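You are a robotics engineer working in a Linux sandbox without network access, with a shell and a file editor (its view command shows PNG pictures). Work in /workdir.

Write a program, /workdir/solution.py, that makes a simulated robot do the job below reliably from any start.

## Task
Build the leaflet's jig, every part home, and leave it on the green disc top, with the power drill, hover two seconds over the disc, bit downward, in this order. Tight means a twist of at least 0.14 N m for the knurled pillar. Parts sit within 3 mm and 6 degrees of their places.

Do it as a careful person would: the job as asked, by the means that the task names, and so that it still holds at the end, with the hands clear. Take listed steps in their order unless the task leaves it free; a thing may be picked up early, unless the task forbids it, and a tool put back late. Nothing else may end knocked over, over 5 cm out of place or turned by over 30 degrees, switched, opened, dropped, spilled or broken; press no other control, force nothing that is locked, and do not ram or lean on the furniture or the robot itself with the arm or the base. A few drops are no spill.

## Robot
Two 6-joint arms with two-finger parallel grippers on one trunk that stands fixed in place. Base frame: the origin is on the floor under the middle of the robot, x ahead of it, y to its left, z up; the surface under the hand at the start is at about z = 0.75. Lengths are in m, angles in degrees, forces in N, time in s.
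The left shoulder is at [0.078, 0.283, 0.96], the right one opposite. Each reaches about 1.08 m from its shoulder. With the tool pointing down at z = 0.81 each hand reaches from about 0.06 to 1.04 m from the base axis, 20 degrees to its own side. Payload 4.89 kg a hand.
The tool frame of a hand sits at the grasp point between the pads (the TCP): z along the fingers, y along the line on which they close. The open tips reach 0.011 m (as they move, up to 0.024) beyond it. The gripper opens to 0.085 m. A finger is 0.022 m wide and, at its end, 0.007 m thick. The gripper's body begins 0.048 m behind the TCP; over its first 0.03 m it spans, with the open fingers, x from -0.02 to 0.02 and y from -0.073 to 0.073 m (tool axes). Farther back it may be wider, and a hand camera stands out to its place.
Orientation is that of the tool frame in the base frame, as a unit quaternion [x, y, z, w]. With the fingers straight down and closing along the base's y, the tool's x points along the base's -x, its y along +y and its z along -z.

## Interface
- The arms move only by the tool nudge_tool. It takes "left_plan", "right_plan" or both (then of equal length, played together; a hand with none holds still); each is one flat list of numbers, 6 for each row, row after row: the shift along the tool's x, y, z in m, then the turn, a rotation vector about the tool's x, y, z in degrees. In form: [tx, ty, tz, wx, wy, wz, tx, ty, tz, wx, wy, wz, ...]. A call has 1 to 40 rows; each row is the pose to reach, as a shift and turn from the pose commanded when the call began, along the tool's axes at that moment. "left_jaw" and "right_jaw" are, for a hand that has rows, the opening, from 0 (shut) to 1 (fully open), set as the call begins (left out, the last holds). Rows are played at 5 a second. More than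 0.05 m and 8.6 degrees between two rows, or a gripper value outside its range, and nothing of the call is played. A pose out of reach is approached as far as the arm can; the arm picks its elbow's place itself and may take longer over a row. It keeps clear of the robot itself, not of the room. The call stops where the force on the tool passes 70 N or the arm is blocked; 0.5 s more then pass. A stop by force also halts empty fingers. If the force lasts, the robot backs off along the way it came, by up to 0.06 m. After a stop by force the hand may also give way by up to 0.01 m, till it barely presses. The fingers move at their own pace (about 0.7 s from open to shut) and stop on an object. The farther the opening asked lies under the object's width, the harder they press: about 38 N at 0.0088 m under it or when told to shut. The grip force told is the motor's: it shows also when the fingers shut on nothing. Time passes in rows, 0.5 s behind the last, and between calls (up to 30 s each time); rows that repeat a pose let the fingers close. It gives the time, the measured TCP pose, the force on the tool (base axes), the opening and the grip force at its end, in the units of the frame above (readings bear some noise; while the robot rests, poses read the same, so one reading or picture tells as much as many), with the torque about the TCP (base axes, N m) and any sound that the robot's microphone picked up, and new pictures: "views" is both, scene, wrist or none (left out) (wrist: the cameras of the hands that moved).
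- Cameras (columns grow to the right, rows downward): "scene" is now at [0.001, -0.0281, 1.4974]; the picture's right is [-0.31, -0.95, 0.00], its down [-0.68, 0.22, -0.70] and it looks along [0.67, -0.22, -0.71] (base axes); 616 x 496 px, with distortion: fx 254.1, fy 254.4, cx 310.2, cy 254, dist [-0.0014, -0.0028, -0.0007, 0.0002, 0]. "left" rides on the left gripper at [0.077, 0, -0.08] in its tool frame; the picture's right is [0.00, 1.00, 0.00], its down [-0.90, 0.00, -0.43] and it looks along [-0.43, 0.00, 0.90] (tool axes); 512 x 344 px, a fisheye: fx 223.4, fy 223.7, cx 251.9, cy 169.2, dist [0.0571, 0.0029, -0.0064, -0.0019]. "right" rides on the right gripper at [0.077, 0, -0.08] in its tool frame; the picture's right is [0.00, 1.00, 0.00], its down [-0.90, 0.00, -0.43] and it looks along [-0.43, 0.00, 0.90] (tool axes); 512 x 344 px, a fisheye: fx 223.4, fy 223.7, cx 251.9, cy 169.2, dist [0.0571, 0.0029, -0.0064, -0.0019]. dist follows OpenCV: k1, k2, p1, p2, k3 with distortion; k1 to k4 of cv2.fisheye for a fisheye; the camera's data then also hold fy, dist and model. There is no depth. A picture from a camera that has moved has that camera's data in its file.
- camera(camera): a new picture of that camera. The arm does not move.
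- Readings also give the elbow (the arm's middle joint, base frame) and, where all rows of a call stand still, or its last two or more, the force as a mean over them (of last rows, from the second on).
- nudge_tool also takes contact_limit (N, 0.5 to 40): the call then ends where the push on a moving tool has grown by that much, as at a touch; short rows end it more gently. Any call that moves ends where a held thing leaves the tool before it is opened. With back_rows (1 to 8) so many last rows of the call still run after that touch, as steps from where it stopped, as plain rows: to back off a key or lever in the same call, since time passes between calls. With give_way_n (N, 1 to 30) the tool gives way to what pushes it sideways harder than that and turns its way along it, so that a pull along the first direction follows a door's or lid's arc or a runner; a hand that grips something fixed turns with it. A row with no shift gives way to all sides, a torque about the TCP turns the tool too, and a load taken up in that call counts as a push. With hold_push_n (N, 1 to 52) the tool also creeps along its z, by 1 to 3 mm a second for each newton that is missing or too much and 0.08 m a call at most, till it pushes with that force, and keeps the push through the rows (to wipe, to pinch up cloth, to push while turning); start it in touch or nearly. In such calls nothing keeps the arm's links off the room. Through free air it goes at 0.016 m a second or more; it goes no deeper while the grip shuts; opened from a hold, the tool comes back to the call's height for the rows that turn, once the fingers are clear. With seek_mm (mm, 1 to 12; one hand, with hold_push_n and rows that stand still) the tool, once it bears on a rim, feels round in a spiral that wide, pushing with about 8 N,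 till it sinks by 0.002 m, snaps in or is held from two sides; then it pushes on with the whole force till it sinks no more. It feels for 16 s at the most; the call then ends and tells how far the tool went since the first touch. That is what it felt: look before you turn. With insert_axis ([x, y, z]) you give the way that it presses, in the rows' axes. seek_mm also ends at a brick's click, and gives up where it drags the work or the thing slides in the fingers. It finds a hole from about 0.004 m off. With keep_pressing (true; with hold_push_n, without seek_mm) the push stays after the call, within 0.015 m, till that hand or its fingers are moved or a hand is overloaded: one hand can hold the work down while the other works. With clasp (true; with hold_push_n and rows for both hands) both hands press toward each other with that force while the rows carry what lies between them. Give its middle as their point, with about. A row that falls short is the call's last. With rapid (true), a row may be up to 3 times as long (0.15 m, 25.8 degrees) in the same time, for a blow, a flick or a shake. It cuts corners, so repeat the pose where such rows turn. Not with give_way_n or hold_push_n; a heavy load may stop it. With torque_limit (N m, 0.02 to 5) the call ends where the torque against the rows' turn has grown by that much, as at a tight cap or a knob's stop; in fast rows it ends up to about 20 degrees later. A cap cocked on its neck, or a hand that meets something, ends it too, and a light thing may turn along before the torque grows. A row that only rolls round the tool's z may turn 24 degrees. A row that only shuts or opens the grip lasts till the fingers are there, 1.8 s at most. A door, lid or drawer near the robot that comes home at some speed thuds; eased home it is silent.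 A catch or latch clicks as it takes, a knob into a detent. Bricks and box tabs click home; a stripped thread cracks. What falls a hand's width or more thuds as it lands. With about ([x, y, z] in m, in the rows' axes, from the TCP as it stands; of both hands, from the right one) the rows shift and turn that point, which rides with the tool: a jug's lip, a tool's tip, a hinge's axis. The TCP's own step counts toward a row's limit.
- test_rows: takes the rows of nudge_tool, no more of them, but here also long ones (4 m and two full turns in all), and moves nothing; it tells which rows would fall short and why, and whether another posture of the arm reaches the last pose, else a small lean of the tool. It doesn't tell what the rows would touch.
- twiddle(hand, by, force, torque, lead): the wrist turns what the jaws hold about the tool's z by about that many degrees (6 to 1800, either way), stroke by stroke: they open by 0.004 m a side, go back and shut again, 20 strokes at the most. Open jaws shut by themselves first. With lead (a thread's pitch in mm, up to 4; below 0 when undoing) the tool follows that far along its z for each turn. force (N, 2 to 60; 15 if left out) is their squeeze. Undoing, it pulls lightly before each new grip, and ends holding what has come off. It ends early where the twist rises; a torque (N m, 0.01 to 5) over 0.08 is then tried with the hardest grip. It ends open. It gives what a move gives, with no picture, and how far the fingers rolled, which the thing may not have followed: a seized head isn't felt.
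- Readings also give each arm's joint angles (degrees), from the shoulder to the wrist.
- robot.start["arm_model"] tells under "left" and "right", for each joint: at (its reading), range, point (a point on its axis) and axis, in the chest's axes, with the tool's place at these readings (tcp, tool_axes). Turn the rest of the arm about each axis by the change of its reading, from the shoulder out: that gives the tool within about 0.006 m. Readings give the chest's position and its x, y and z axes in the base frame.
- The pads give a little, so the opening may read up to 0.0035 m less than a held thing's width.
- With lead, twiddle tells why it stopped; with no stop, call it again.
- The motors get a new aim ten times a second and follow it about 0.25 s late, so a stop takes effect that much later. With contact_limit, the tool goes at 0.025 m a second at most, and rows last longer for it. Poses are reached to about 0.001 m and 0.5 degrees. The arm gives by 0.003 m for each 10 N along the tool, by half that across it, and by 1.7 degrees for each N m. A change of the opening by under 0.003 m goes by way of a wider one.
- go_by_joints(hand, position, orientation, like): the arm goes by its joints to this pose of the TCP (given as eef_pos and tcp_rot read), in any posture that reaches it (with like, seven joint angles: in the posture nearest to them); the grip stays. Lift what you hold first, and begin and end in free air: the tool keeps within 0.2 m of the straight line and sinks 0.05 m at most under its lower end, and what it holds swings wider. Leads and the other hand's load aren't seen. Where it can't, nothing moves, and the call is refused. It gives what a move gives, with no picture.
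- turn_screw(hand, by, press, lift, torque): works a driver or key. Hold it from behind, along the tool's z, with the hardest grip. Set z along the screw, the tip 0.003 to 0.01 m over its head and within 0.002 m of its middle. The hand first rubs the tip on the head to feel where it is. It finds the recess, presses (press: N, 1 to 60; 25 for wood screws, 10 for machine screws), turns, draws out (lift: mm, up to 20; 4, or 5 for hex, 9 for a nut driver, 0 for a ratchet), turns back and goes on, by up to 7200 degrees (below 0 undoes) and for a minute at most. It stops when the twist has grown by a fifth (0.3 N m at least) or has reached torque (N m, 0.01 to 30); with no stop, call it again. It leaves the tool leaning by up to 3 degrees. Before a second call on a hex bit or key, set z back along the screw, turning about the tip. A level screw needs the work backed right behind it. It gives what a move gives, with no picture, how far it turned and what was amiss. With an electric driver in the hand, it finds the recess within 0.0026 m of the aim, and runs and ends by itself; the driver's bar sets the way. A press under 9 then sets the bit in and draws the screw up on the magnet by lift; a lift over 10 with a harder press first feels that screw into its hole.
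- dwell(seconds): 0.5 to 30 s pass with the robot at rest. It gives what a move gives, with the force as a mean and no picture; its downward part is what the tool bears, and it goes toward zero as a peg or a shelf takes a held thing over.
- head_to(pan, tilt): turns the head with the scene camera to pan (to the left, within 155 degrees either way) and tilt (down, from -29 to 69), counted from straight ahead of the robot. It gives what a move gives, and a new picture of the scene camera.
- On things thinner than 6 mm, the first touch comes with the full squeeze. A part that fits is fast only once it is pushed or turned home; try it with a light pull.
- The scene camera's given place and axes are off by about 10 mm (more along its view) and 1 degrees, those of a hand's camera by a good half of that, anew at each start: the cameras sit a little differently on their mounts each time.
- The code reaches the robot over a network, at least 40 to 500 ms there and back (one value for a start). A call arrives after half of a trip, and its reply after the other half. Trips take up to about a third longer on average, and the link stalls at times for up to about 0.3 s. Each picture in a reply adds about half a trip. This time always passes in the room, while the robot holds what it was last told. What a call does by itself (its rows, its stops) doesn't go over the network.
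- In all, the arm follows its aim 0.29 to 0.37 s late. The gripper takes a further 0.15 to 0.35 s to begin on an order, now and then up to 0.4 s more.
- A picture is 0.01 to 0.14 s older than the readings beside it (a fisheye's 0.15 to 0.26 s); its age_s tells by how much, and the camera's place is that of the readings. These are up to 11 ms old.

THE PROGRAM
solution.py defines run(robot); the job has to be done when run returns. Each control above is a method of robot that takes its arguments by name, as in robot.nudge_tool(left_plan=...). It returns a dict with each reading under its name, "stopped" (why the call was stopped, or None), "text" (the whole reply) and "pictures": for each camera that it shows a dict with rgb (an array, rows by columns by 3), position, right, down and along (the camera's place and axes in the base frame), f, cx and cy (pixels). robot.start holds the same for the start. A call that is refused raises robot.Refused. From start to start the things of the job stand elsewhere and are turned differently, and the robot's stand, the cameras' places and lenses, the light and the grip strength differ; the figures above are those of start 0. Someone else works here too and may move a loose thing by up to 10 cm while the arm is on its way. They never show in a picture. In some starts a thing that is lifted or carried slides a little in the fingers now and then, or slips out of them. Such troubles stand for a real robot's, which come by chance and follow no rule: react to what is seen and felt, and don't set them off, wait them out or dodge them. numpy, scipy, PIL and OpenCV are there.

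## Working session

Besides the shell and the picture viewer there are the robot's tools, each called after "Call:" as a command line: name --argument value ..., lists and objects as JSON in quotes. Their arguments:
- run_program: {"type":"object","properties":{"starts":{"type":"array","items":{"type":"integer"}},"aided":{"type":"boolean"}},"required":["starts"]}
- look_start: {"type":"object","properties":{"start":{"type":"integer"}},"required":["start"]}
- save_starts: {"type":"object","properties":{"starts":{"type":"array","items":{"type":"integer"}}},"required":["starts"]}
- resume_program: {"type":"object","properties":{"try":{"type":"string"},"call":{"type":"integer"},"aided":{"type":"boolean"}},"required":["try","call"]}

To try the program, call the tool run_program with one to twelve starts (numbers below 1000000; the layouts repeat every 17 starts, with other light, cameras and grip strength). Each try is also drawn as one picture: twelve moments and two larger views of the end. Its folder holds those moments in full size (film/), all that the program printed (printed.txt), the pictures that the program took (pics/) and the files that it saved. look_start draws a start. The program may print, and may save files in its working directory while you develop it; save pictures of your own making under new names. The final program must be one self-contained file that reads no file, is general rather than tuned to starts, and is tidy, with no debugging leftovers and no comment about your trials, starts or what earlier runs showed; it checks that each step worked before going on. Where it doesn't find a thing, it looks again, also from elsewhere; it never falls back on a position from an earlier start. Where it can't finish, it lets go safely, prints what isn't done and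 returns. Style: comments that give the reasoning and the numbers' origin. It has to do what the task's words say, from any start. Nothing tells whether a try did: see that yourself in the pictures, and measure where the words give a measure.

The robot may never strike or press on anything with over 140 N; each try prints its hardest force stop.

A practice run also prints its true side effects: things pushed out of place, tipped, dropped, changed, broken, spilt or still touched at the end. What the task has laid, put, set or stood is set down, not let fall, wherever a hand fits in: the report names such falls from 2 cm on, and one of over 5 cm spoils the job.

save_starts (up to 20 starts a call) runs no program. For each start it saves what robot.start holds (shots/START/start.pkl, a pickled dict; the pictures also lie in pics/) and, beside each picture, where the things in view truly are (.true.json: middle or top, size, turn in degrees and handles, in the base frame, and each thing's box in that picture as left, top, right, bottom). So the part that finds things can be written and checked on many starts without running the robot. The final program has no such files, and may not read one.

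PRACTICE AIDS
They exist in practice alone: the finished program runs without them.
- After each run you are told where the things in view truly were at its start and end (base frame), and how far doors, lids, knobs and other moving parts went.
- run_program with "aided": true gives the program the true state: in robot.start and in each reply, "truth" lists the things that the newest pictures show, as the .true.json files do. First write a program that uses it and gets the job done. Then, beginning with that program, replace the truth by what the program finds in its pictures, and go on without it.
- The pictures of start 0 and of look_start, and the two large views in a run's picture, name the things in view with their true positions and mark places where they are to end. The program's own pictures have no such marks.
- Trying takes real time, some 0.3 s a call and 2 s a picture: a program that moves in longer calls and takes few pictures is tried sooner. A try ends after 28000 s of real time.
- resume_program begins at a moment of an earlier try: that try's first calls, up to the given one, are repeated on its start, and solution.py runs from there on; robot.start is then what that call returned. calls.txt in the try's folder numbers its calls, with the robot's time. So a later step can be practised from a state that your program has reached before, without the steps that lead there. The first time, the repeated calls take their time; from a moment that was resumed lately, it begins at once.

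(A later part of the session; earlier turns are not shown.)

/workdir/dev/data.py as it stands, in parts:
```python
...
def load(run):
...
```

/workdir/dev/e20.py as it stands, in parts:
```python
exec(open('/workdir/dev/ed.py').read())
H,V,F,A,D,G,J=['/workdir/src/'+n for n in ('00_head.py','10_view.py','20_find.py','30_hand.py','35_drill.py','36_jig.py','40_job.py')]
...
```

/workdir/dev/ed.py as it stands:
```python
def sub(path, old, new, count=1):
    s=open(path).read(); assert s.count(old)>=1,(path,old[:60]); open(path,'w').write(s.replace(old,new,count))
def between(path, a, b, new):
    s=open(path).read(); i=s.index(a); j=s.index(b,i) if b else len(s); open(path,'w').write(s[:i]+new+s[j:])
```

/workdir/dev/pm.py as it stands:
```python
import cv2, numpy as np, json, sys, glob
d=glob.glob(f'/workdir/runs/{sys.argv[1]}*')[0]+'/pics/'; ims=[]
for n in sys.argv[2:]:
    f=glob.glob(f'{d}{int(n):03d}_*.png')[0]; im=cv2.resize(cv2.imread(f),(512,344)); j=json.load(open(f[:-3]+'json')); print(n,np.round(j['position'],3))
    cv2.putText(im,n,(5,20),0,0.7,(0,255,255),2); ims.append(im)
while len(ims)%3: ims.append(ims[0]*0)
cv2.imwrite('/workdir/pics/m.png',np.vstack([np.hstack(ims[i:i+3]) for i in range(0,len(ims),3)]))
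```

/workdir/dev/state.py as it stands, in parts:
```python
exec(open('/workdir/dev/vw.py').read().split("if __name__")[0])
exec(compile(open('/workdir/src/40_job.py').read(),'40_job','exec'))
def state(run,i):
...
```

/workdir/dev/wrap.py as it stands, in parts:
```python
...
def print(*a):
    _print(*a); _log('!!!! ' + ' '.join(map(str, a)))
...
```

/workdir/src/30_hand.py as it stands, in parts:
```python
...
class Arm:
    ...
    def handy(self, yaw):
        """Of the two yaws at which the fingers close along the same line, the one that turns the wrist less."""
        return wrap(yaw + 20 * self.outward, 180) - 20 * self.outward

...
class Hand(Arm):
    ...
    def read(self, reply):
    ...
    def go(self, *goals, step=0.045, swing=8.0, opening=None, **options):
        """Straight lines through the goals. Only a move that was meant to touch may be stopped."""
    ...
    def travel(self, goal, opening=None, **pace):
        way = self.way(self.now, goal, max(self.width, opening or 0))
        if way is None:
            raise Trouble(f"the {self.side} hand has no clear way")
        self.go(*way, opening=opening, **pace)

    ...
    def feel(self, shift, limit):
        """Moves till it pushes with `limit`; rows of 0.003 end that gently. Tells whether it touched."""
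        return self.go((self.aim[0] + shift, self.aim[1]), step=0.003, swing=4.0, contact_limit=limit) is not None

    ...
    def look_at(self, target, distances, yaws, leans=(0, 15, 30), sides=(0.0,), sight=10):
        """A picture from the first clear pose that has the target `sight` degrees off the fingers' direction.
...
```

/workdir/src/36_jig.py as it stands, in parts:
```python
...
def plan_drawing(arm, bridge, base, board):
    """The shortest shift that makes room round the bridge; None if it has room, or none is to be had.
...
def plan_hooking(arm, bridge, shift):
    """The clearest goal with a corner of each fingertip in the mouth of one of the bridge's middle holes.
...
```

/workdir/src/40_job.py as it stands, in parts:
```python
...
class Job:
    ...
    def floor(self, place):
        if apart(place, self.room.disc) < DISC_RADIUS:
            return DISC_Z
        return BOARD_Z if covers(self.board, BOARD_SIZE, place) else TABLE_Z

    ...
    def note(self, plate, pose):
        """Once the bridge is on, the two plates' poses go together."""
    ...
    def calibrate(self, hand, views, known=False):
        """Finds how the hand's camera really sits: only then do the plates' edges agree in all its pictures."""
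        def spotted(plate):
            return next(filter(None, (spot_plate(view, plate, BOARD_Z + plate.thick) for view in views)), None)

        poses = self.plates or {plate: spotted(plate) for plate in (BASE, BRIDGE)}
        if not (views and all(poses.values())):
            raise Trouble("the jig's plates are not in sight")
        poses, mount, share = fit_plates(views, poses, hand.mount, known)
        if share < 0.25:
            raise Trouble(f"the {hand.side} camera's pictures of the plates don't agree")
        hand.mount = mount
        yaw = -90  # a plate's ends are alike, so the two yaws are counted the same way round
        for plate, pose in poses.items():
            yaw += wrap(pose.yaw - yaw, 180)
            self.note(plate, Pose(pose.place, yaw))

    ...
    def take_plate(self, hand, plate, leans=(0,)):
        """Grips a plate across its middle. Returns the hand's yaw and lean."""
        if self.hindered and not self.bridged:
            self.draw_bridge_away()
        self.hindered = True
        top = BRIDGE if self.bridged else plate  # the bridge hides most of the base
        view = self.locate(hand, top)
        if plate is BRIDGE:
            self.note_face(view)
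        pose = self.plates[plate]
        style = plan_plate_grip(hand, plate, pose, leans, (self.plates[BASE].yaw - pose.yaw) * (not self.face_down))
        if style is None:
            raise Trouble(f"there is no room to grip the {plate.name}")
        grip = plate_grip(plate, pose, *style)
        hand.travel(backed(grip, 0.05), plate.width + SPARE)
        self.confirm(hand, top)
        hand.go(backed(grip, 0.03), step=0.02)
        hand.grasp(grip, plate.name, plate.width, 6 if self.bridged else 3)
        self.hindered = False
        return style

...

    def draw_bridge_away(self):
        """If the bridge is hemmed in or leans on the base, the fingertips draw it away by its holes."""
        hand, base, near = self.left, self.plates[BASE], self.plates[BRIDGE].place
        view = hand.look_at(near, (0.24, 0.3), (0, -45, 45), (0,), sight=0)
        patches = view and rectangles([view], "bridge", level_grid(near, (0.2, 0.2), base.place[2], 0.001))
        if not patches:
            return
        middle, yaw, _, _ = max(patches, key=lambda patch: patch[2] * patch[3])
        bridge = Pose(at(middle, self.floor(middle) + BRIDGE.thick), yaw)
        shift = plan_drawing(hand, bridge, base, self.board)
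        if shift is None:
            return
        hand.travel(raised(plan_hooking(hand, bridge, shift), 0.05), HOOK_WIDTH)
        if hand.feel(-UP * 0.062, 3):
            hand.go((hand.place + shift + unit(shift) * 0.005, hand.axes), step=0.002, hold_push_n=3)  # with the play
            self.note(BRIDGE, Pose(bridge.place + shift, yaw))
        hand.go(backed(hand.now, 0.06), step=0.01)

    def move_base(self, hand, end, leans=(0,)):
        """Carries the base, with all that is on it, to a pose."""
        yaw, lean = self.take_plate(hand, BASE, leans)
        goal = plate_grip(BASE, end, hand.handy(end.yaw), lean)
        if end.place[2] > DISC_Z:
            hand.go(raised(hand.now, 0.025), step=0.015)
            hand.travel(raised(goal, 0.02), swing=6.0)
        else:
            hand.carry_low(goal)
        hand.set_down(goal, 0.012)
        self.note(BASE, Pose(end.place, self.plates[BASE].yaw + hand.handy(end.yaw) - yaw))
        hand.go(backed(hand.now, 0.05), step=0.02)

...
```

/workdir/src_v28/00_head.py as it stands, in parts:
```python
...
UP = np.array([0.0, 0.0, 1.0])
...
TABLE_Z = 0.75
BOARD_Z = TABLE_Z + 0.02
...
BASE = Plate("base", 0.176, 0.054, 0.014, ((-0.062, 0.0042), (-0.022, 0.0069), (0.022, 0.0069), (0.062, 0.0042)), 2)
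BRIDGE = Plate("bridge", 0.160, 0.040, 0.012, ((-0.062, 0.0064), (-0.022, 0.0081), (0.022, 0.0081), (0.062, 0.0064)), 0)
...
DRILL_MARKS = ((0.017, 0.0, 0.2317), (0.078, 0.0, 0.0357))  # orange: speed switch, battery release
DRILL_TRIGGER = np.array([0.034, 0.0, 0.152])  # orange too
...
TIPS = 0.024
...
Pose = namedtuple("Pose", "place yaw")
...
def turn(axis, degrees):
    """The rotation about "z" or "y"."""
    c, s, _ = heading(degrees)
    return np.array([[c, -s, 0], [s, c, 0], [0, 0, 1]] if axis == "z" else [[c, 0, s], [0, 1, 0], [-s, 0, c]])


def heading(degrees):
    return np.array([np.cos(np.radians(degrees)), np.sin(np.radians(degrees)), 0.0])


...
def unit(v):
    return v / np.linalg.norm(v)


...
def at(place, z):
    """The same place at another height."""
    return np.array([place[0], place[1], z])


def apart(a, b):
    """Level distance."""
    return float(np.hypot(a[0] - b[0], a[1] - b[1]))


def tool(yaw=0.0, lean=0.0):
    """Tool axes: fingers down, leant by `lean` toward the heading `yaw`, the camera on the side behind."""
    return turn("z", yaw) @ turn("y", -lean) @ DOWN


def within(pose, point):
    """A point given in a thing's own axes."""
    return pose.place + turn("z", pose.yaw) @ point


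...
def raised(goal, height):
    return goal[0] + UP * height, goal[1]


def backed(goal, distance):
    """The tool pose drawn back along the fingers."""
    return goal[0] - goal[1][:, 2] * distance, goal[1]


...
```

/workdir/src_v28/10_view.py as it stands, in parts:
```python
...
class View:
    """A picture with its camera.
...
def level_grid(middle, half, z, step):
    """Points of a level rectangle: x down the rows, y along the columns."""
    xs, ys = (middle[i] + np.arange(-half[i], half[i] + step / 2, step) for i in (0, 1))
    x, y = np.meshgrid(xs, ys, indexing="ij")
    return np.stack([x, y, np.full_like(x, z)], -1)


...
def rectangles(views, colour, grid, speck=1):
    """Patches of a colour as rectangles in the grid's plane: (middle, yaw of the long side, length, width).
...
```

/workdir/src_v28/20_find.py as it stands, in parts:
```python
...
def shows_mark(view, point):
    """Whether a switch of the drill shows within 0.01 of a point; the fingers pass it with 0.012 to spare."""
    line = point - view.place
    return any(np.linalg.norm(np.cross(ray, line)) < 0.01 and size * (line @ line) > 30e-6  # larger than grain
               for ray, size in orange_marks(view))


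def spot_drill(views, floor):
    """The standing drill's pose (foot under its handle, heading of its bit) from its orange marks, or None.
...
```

```bash
cd /workdir && python3 - <<'E'
exec(open('dev/ed.py').read())
s=open('src/40_job.py').read()
a=s.index('    def draw_bridge_away(self):'); b=s.index('    def move_base(self')
new='''    def spot_bridge(self):
        """Its pose by its colour alone, as it may lie aslant; or None."""
        near = self.plates[BRIDGE].place
        view = self.left.look_at(near, (0.24, 0.3), (0, -45, 45), (0,), sight=0)
        patches = view and rectangles([view], "bridge", level_grid(near, (0.2, 0.2), near[2], 0.001))
        if not patches:
            return None
        middle, yaw, _, _ = max(patches, key=lambda patch: patch[2] * patch[3])
        return Pose(at(middle, self.floor(middle) + BRIDGE.thick), yaw)

    def sweep_base(self, toward):
        """Shut fingertips pass 0.003 over the base, from between the pillars outward, and push off what leans on it."""
        hand, base = self.left, self.plates[BASE]
        along, aside, _ = (toward - base.place) @ turn("z", base.yaw)
        outward = heading(base.yaw + np.copysign(90, aside))
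        start = within(base, (np.clip(along, -0.03, 0.03), 0, TIPS + 0.003)) - outward * 0.015
        hand.travel((start + UP * 0.045, tool(hand.handy(base.yaw))), 0.0)
        hand.feel(-UP * 0.045, 4)
        hand.feel(outward * (0.015 + max(abs(aside), BASE.width / 2)), 8)
        hand.go(raised(hand.now, 0.05), step=0.02)

    def free_bridge(self):
        """If the bridge leans on the base, it is pushed off; if it is hemmed in, it is drawn away by its holes."""
        hand, base, bridge = self.left, self.plates[BASE], self.spot_bridge()
        if bridge and "bridge" in self.fallen and apart(bridge.place, base.place) < 0.09:
            self.sweep_base(bridge.place)
            bridge = self.spot_bridge()
        shift = bridge and plan_drawing(hand, bridge, base, self.board)
        if shift is None:
            return
        hand.travel(raised(plan_hooking(hand, bridge, shift), 0.05), HOOK_WIDTH)
        if hand.feel(-UP * 0.062, 3):
            play = unit(shift) * 0.005  # of the fingertips in the holes
            hand.go((hand.place + shift + play, hand.axes), step=0.002, hold_push_n=3)
            self.note(BRIDGE, Pose(bridge.place + shift, bridge.yaw))
        hand.go(backed(hand.now, 0.06), step=0.01)

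'''
s=s[:a]+new+s[b:]
open('src/40_job.py','w').write(s.replace('self.draw_bridge_away()','self.free_bridge()'))
E
awk 'length>120' src/*.py; ls runs/040_start136/pics | grep -v json | tail -24 | tr '\n' ' '; tail -62 runs/040_start136/calls.txt | sed 's/ s nudge_tool/n/; s/ s camera/C/' | tr '\n' ';'; echo; echo "drill mishaps in logs:"; grep -h -E "!!!! (hover|return) drill" runs/0[23]*/log.txt | sort | uniq -c
```

```text
332_left.png 335_left.png 337_left.png 339_left.png 348_left.png 361_left.png 364_left.png 366_left.png 381_right.png 383_right.png 392_right.png 394_right.png 406_right.png 409_left.png 411_left.png 413_left.png 415_left.png 417_left.png 430_left.png 432_left.png 436_right.png 459_left.png 461_left.png 463_left.png 361 768.1n;362 768.3C;363 771.5n;364 771.7C;365 773.6n;366 773.8C;367 775.9n;368 776.0C;369 777.5n;370 781.4n;371 783.4n;372 786.7n;373 788.1n;374 792.7n;375 793.9n;376 796.8n;377 799.5n;378 803.7n;379 805.6n;380 805.7C;381 808.1n;382 808.2C;383 810.8n;384 816.2n;385 817.8n;386 818.0C;387 819.5n;388 823.3n;389 825.5n;390 827.5n;391 828.9n;392 837.0n;393 839.6n;394 841.8n;395 845.5 s dwell;396 847.3n;397 852.0n;398 857.3n;399 859.9n;400 861.3n;401 868.1n;402 871.4n;403 875.6n;404 880.5n;405 881.9n;406 884.2n;407 884.3C;408 886.6n;409 886.8C;410 888.8n;411 889.0C;412 890.5n;413 894.3n;414 896.3n;415 898.1n;416 899.5n;417 905.0n;418 906.3n;419 910.6n;420 913.7n;421 917.9n;422 921.7n;
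drill mishaps in logs:
      4 !!!! hover drill: the drill is no longer where it was
      8 !!!! hover drill: the drill is not in sight
      2 !!!! return drill: the drill is no longer where it was
      8 !!!! return drill: the drill is not in sight
```

View /workdir/runs/040_start136/film.png

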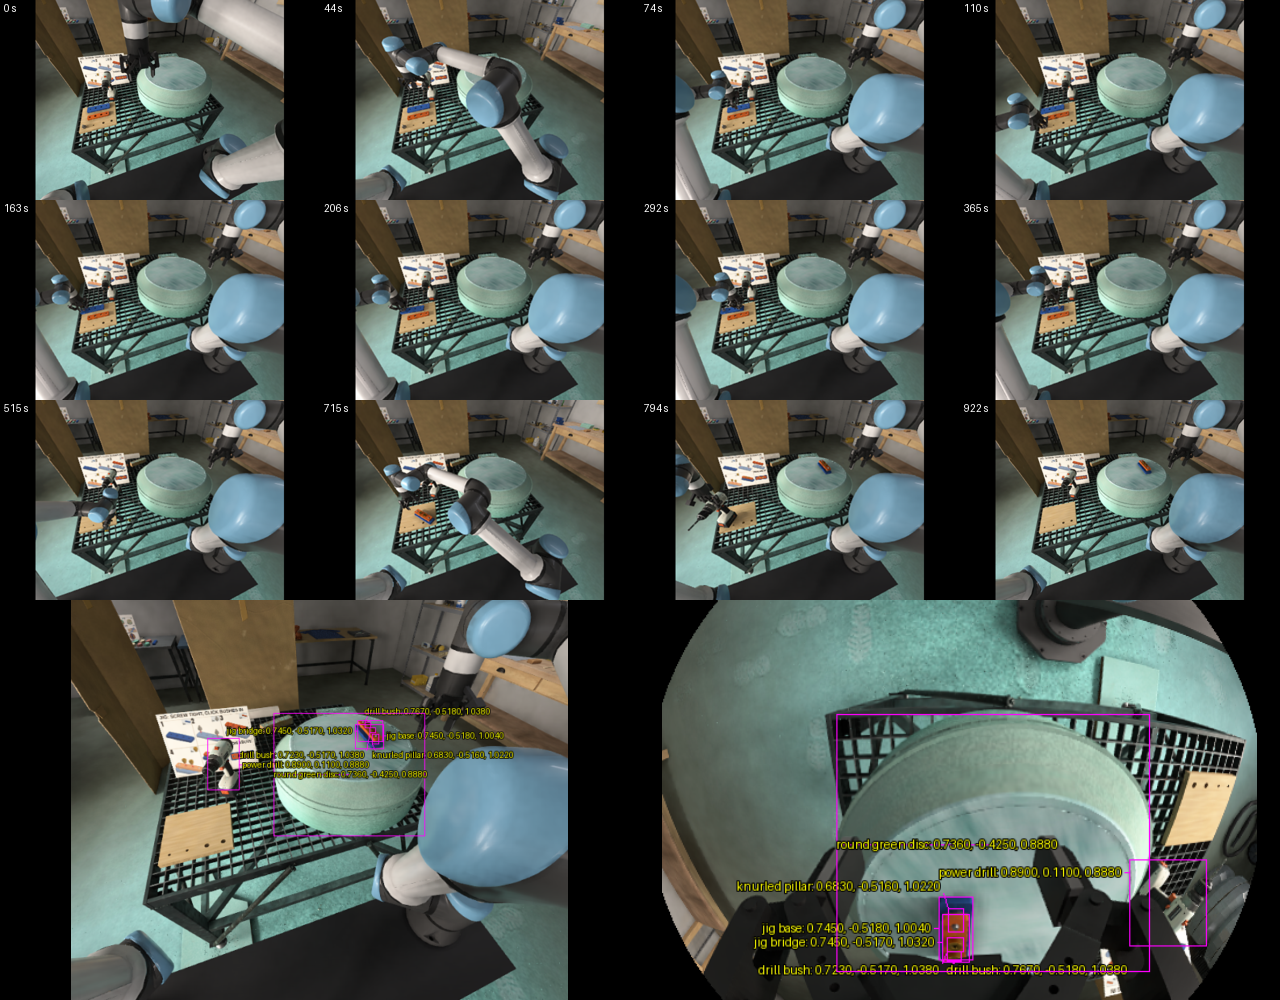

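```bash
cd /workdir && cat > dev/q51.py <<'E'
exec(open('/workdir/dev/data.py').read())
import json
d='/workdir/runs/040_start136/pics/'
def view(f):
    j=json.load(open(f[:-3]+'json')); j['rgb']=cv2.imread(f)[...,::-1].copy(); return View(j)
fs=sorted(glob.glob(d+'*_left.png')+glob.glob(d+'*_right.png'))
A=Pose(np.array([0.861,0.141,0.75]),173.0); B=Pose(np.array([0.89,0.11,0.75]),156.0)
out=[]
for f in fs:
    v=view(f); r=[]
    for P in (A,B):
        r.append(''.join('+' if shows_mark(v,within(P,m)) else '-' for m in (*DRILL_MARKS,DRILL_TRIGGER)))
    if '+' in ''.join(r): out.append(f"{os.path.basename(f)[:5]}:{r[0]}/{r[1]}")
print(' '.join(out))
for pair in ((16,18),(411,413),(413,415),(430,432),(459,461)):
    vs=[view(f) for f in fs if int(os.path.basename(f)[:3]) in range(pair[0],pair[1]+2)]
    print(pair,spot_drill(vs,TABLE_Z if pair[0]<420 else BOARD_Z))
E
python3 dev/q51.py; sed -n '/^def shows_mark/,/^def /p' src/20_find.py
```

```text
005_r:-+-/--- 009_l:-+-/--- 011_l:-+-/--- 013_l:-++/--- 016_l:+--/--- 018_l:++-/--- 021_l:-+-/--- 023_l:-+-/--- 026_l:-+-/--- 031_r:-+-/--- 033_r:-+-/--- 039_l:-+-/--- 041_l:-+-/--- 044_l:-+-/--- 139_l:-+-/--- 141_l:-+-/--- 212_l:-+-/--- 233_l:---/-+- 307_l:---/-+- 361_l:---/-+- 381_r:---/-+- 392_r:---/-+- 415_l:---/+-+ 417_l:---/+--
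(16, 18) None
(411, 413) Pose(place=array([0.9015, 0.0994, 0.75  ]), yaw=151.65977429918814)
(413, 415) None
(430, 432) Pose(place=array([0.6082, 0.3067, 0.77  ]), yaw=152.20129047897746)
(459, 461) Pose(place=array([0.6065, 0.3083, 0.77  ]), yaw=153.09754344559673)
def shows_mark(view, point):
    """Whether a switch of the drill shows within 0.01 of a point; the fingers pass it with 0.012 to spare."""
    line = point - view.place
    return any(np.linalg.norm(np.cross(ray, line)) < 0.01 and size * (line @ line) > 30e-6  # larger than grain
               for ray, size in orange_marks(view))


def spot_drill(views, floor):
```

```bash
cd /workdir && ls runs/040_start136/pics | grep -v json | awk -F_ '$1>=200 && $1<=310' | tr '\n' ' '; echo; python3 dev/pm.py 040_start136 $(ls runs/040_start136/pics | grep -v json | awk -F_ '$1>=210 && $1<=235 {print $1}' | head -9)
```

```text
210_left.png 212_left.png 214_left.png 221_left.png 223_left.png 225_left.png 233_left.png 235_left.png 241_left.png 252_left.png 254_left.png 256_left.png 258_left.png 261_left.png 263_left.png 265_left.png 267_left.png 279_left.png 281_left.png 283_left.png 285_left.png 287_left.png 289_left.png 293_left.png 307_left.png 309_left.png 
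210 [0.714 0.341 0.952]
212 [0.634 0.294 0.95 ]
214 [0.632 0.34  0.929]
221 [0.717 0.347 0.98 ]
223 [0.714 0.341 0.952]
225 [0.634 0.262 1.023]
233 [0.622 0.294 0.949]
235 [0.626 0.342 0.924]
```

View /workdir/pics/m.png

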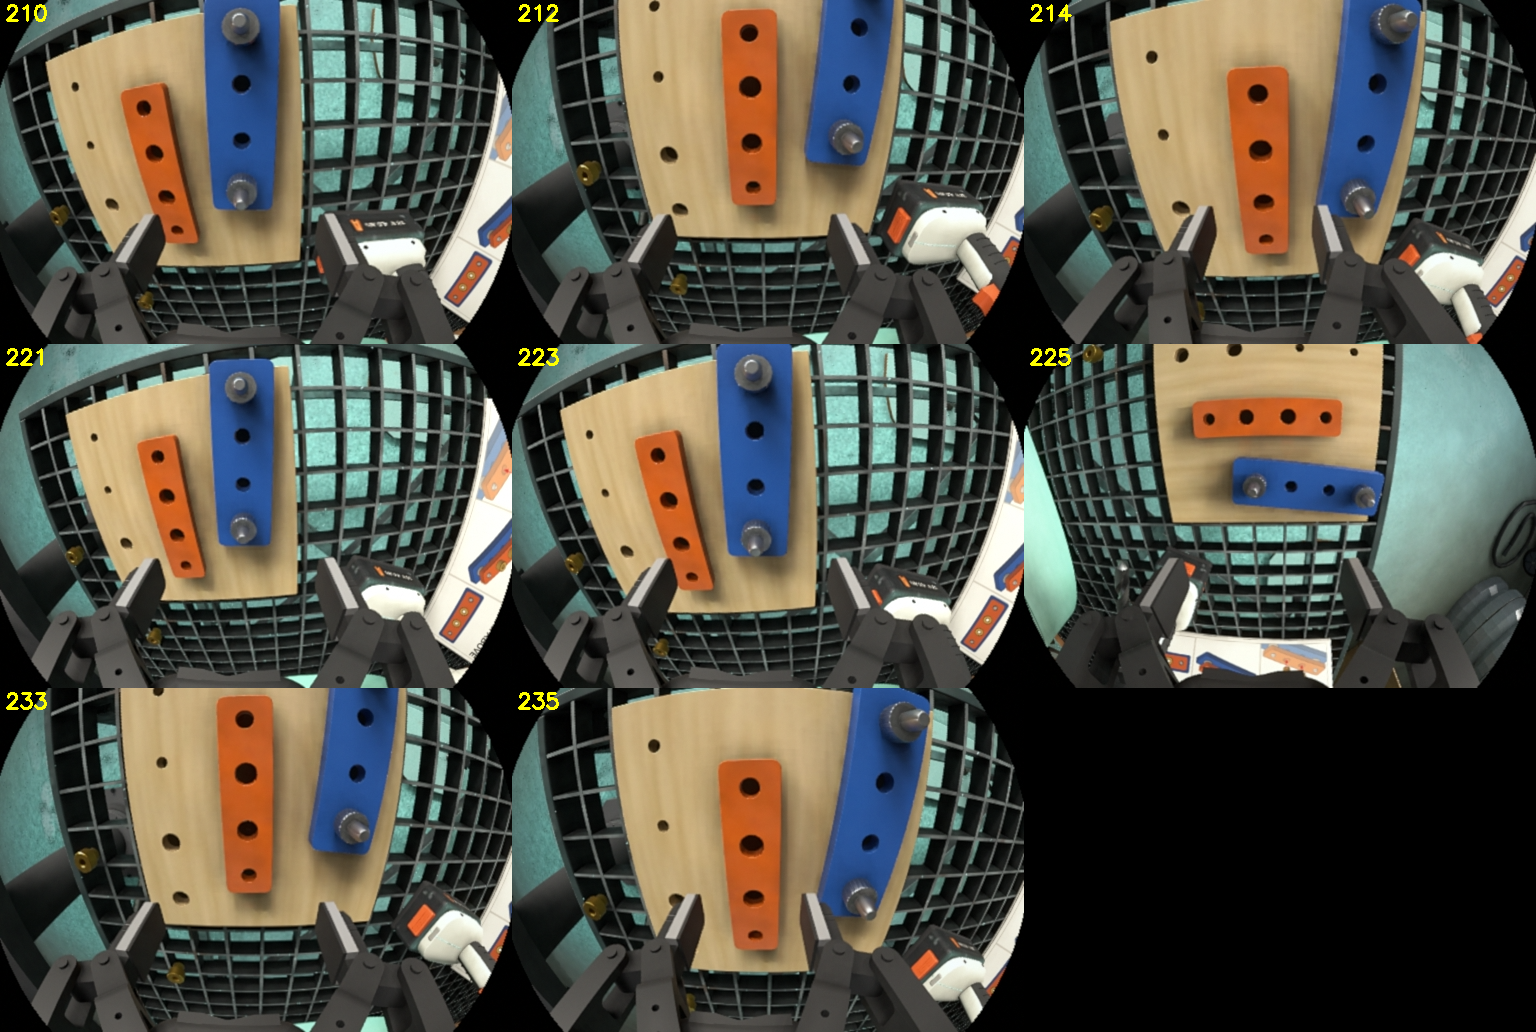

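```bash
cd /workdir && python3 - <<'E'
import glob,re,numpy as np
n=0
for f in sorted(glob.glob('runs/0*/log.txt')):
    L=open(f).read().split('\n'); first=None; step=''; has=False
    for i,l in enumerate(L):
        if l.startswith('===='): step=l
        if 'take_drill/grasp' in l: break
        m=re.search(r'TRUE power drill (\[.*\]) yaw (\S+)',l)
        if m:
            has=True; p=np.array(eval(m[1])); y=float(m[2])
            if first is None: first=p,y
            elif np.linalg.norm(p-first[0])>0.003 or abs(y-first[1])>1.5:
                prev=[x for x in L[:i] if ' p=[' in x][-2:]
                print(f[5:-8],step,first,'->',p,y); [print('     ',re.sub(r' F=.*','',x)[:150]) for x in prev]; first=p,y
    n+=has
print(n,'aided logs')
E
```

```text
017_start0 ==== jig_to_disc () t=664.2 (array([0.861, 0.141, 0.888]), 173.0) -> [0.86  0.14  0.893] 175.0
      710.6 r recover/withdraw/go n=4  p=[0.6106, 0.214, 0.9409] yaw=41.5 lean=0.8
      712.0 r take_plate/locate/look_at/travel/go n=3  p=[0.6453, 0.2466, 0.8794] yaw=44.9 lean=0.2
033_start82 ==== fit_bush (1,) t=389.3 (array([0.856, 0.017, 0.888]), 147.0) -> [0.855 0.016 0.888] 149.0
      516.3 l fit_bush/locate/look_at/travel/go n=14  p=[0.8063, 0.216, 0.8982] yaw=-96.2 lean=0.3
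      518.5 l fit_bush/locate/look_at/rest n=3 0.085 p=[0.8062, 0.2159, 0.8983] yaw=-96.2 lean=0.2
129 aided logs
```

```bash
cd /workdir && paste <(ls runs/040_start136/pics | grep png | tail -n +4) <(grep camera runs/040_start136/calls.txt) | awk -F_ '$1>=210 && $1<=225'; sed -n 176,192p runs/040_start136/calls.txt | tr '\n' ';'
```

```text
210_left.png	174 376.6 s camera
212_left.png	176 378.3 s camera
214_left.png	178 380.1 s camera
221_left.png	184 388.8 s camera
223_left.png	186 390.4 s camera
225_left.png	188 394.2 s camera
176 378.3 s camera;177 379.9 s nudge_tool;178 380.1 s camera;179 381.7 s nudge_tool;180 383.6 s nudge_tool;181 385.0 s nudge_tool;182 386.7 s nudge_tool;183 388.7 s nudge_tool;184 388.8 s camera;185 390.2 s nudge_tool;186 390.4 s camera;187 394.0 s nudge_tool;188 394.2 s camera;189 397.7 s nudge_tool;190 402.8 s nudge_tool;191 405.2 s nudge_tool;192 406.9 s nudge_tool;
```

```bash
cd /workdir && cat > solution.py <<'E'
def show(tag,o):
    print(tag,[(t['name'],t['centre'],t['yaw'],t['tilt']) for t in o.get('truth') or [] if t['name'] in ('power drill','jig bridge','jig base')])
def run(robot):
    s=robot.start
    print('\n'.join(l[:220] for l in s['text'].split('\n') if not l.startswith(('right','chest','truth','head'))))
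    for i in range(3):
        show('L',robot.camera(camera='left')); show('S',robot.camera(camera='scene'))
        robot.dwell(seconds=0.5)
    robot.head_to(pan=15,tilt=45); show('R',robot.camera(camera='right'))
E
```

```text
(no output)
```

Call:
resume_program --try "040_start136" --call 180 --aided true

```text
start 136: the program ran to its end; ended at 391 s after 11 calls; force stops 0; side effects: drill chuck is still touched; picture: runs/043_start136/film.png
truly, at the start (base frame, m): green disc top top [0.735, -0.425, 0.997], turned -1.0 degrees; jig base middle [0.715, 0.26, 0.777], turned -90.0 degrees; jig bridge middle [0.632, 0.26, 0.776], turned -90.0 degrees; knurled pillar middle [0.555, 0.355, 0.78], turned 0.0 degrees; drill bush middle [0.521, 0.032, 0.762], turned 64.0 degrees; knurled pillar middle [0.463, 0.342, 0.771], turned 148.0 degrees; drill bush middle [0.448, 0.207, 0.762], turned -125.0 degrees; power drill middle [0.861, 0.141, 0.888], turned 173.0 degrees; round green disc middle [0.736, -0.425, 0.888], turned -1.0 degrees
truly, at the end (base frame, m): green disc top top [0.735, -0.425, 0.997], turned -1.0 degrees; jig base middle [0.711, 0.308, 0.777], turned -96.0 degrees; jig bridge middle [0.632, 0.26, 0.776], turned -90.0 degrees; knurled pillar middle [0.717, 0.37, 0.794], turned 33.0 degrees; drill bush middle [0.521, 0.032, 0.762], turned 64.0 degrees; knurled pillar middle [0.705, 0.247, 0.794], turned 107.0 degrees; drill bush middle [0.448, 0.207, 0.762], turned -125.0 degrees; power drill middle [0.851, 0.124, 0.905], turned 156.0 degrees; round green disc middle [0.736, -0.425, 0.888], turned -1.0 degrees; jig board middle [0.64, 0.26, 0.76], turned -90.0 degrees; drill chuck middle [0.726, 0.179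, 0.923], turned to 0.0 degrees (shut 0.0, open 360.0); drill torque collar middle [0.758, 0.165, 0.935], turned to 240.0 degrees (shut 0.0, open 240.0); battery release button middle [0.812, 0.141, 0.785], turned to -0.0 degrees (shut 0.0, open 12.0); drill trigger middle [0.821, 0.137, 0.904], slid to -0.0 (shut 0.0, open 0.009); drill battery middle [0.868, 0.117, 0.793], turned 156.0 degrees; drill speed switch middle [0.81, 0.142, 0.989], slid to 0.0 (shut 0.0, open 0.012)
truly, parts that move: drill chuck turns from 0 (shut) to 360 (open) degrees: 0 at the start, 0 to 0 on the way, 0 at the end; drill torque collar turns from 0 (shut) to 240 (open) degrees: 240 at the start, 240 to 240 on the way, 240 at the end; drill speed switch slides from 0 (shut) to 12 (open) mm: 0 at the start, 0 to 0 on the way, 0 at the end; battery release button turns from 0 (shut) to 12 (open) degrees: -0 at the start, -0 to -0 on the way, -0 at the end; drill trigger slides from 0 (shut) to 9 (open) mm: -0 at the start, -0 to -0 on the way, -0 at the end
time_s: 383.6
left_eef_pos: [0.6321, 0.2644, 0.8131]
left_tcp_rot: [0.712, 0.701, 0.005, 0.021]
left_wrist_force: [-1.6, -0.5, 2.7]
left_ft_torque: [-0.12, -0.19, -0.08]
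left_width: 0.0559
left_grasp_force: 0.1
left_joint angles: [1.6, 27.8, 0.0, 108.8, 138.7, 88.7, -89.2]
left_elbow: [0.2599, 0.4065, 1.3355]
left joints allow a turn about the tool's z of: [80.0, -260.0]
stopped in row 6 (left hand): the force on the tool changed by as much as was asked; the commanded pose now lies on the row's line, as far along as the tool got
L [('jig base', [0.711, 0.308, 0.777], -96.0, 0), ('jig bridge', [0.632, 0.26, 0.776], -90.0, 0), ('power drill', [0.851, 0.124, 0.905], 156.0, 162)]
S [('jig base', [0.711, 0.308, 0.777], -96.0, 0), ('jig bridge', [0.632, 0.26, 0.776], -90.0, 0), ('power drill', [0.851, 0.124, 0.905], 156.0, 162)]
L [('jig base', [0.711, 0.308, 0.777], -96.0, 0), ('jig bridge', [0.632, 0.26, 0.776], -90.0, 0), ('power drill', [0.851, 0.124, 0.905], 156.0, 162)]
S [('jig base', [0.711, 0.308, 0.777], -96.0, 0), ('jig bridge', [0.632, 0.26, 0.776], -90.0, 0), ('power drill', [0.851, 0.124, 0.905], 156.0, 162)]
L [('jig base', [0.711, 0.308, 0.777], -96.0, 0), ('jig bridge', [0.632, 0.26, 0.776], -90.0, 0), ('power drill', [0.851, 0.124, 0.905], 156.0, 162)]
S [('jig base', [0.711, 0.308, 0.777], -96.0, 0), ('jig bridge', [0.632, 0.26, 0.776], -90.0, 0), ('power drill', [0.851, 0.124, 0.905], 156.0, 162)]
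R [('jig base', [0.711, 0.308, 0.777], -96.0, 0), ('jig bridge', [0.632, 0.26, 0.776], -90.0, 0), ('power drill', [0.851, 0.124, 0.905], 156.0, 162)]
```

```bash
cd /workdir && cp old/solution_040.py solution.py; ls runs/043*/pics | grep png
```

```text
218_left.png
219_scene.png
221_left.png
222_scene.png
224_left.png
225_scene.png
227_scene.png
228_right.png
```

```bash
cd /workdir && ls && ls src && wc -l src/*.py solution.py && cat build.sh && diff -q solution.py old/solution_040.py
```

```text
build.sh
dev
old
pics
runs
shots
solution.py
src
src_v19
src_v20
src_v21
src_v22
src_v23
src_v24
src_v25
src_v26
src_v27
src_v28
start0
00_head.py
10_view.py
20_find.py
30_hand.py
35_drill.py
36_jig.py
40_job.py
   142 src/00_head.py
   244 src/10_view.py
   228 src/20_find.py
   367 src/30_hand.py
    91 src/35_drill.py
   228 src/36_jig.py
   726 src/40_job.py
  1971 solution.py
  3997 total
#!/bin/bash
# usage: build.sh [dev]
cd /workdir; cat src/*.py > solution.py; [ "$1" = dev ] && cat dev/wrap.py >> solution.py; [ -n "$2" ] && cat $2 >> solution.py
python3 -c "import ast;ast.parse(open('/workdir/solution.py').read())"; python3 -m pyflakes solution.py 2>/dev/null; wc -l solution.py
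```

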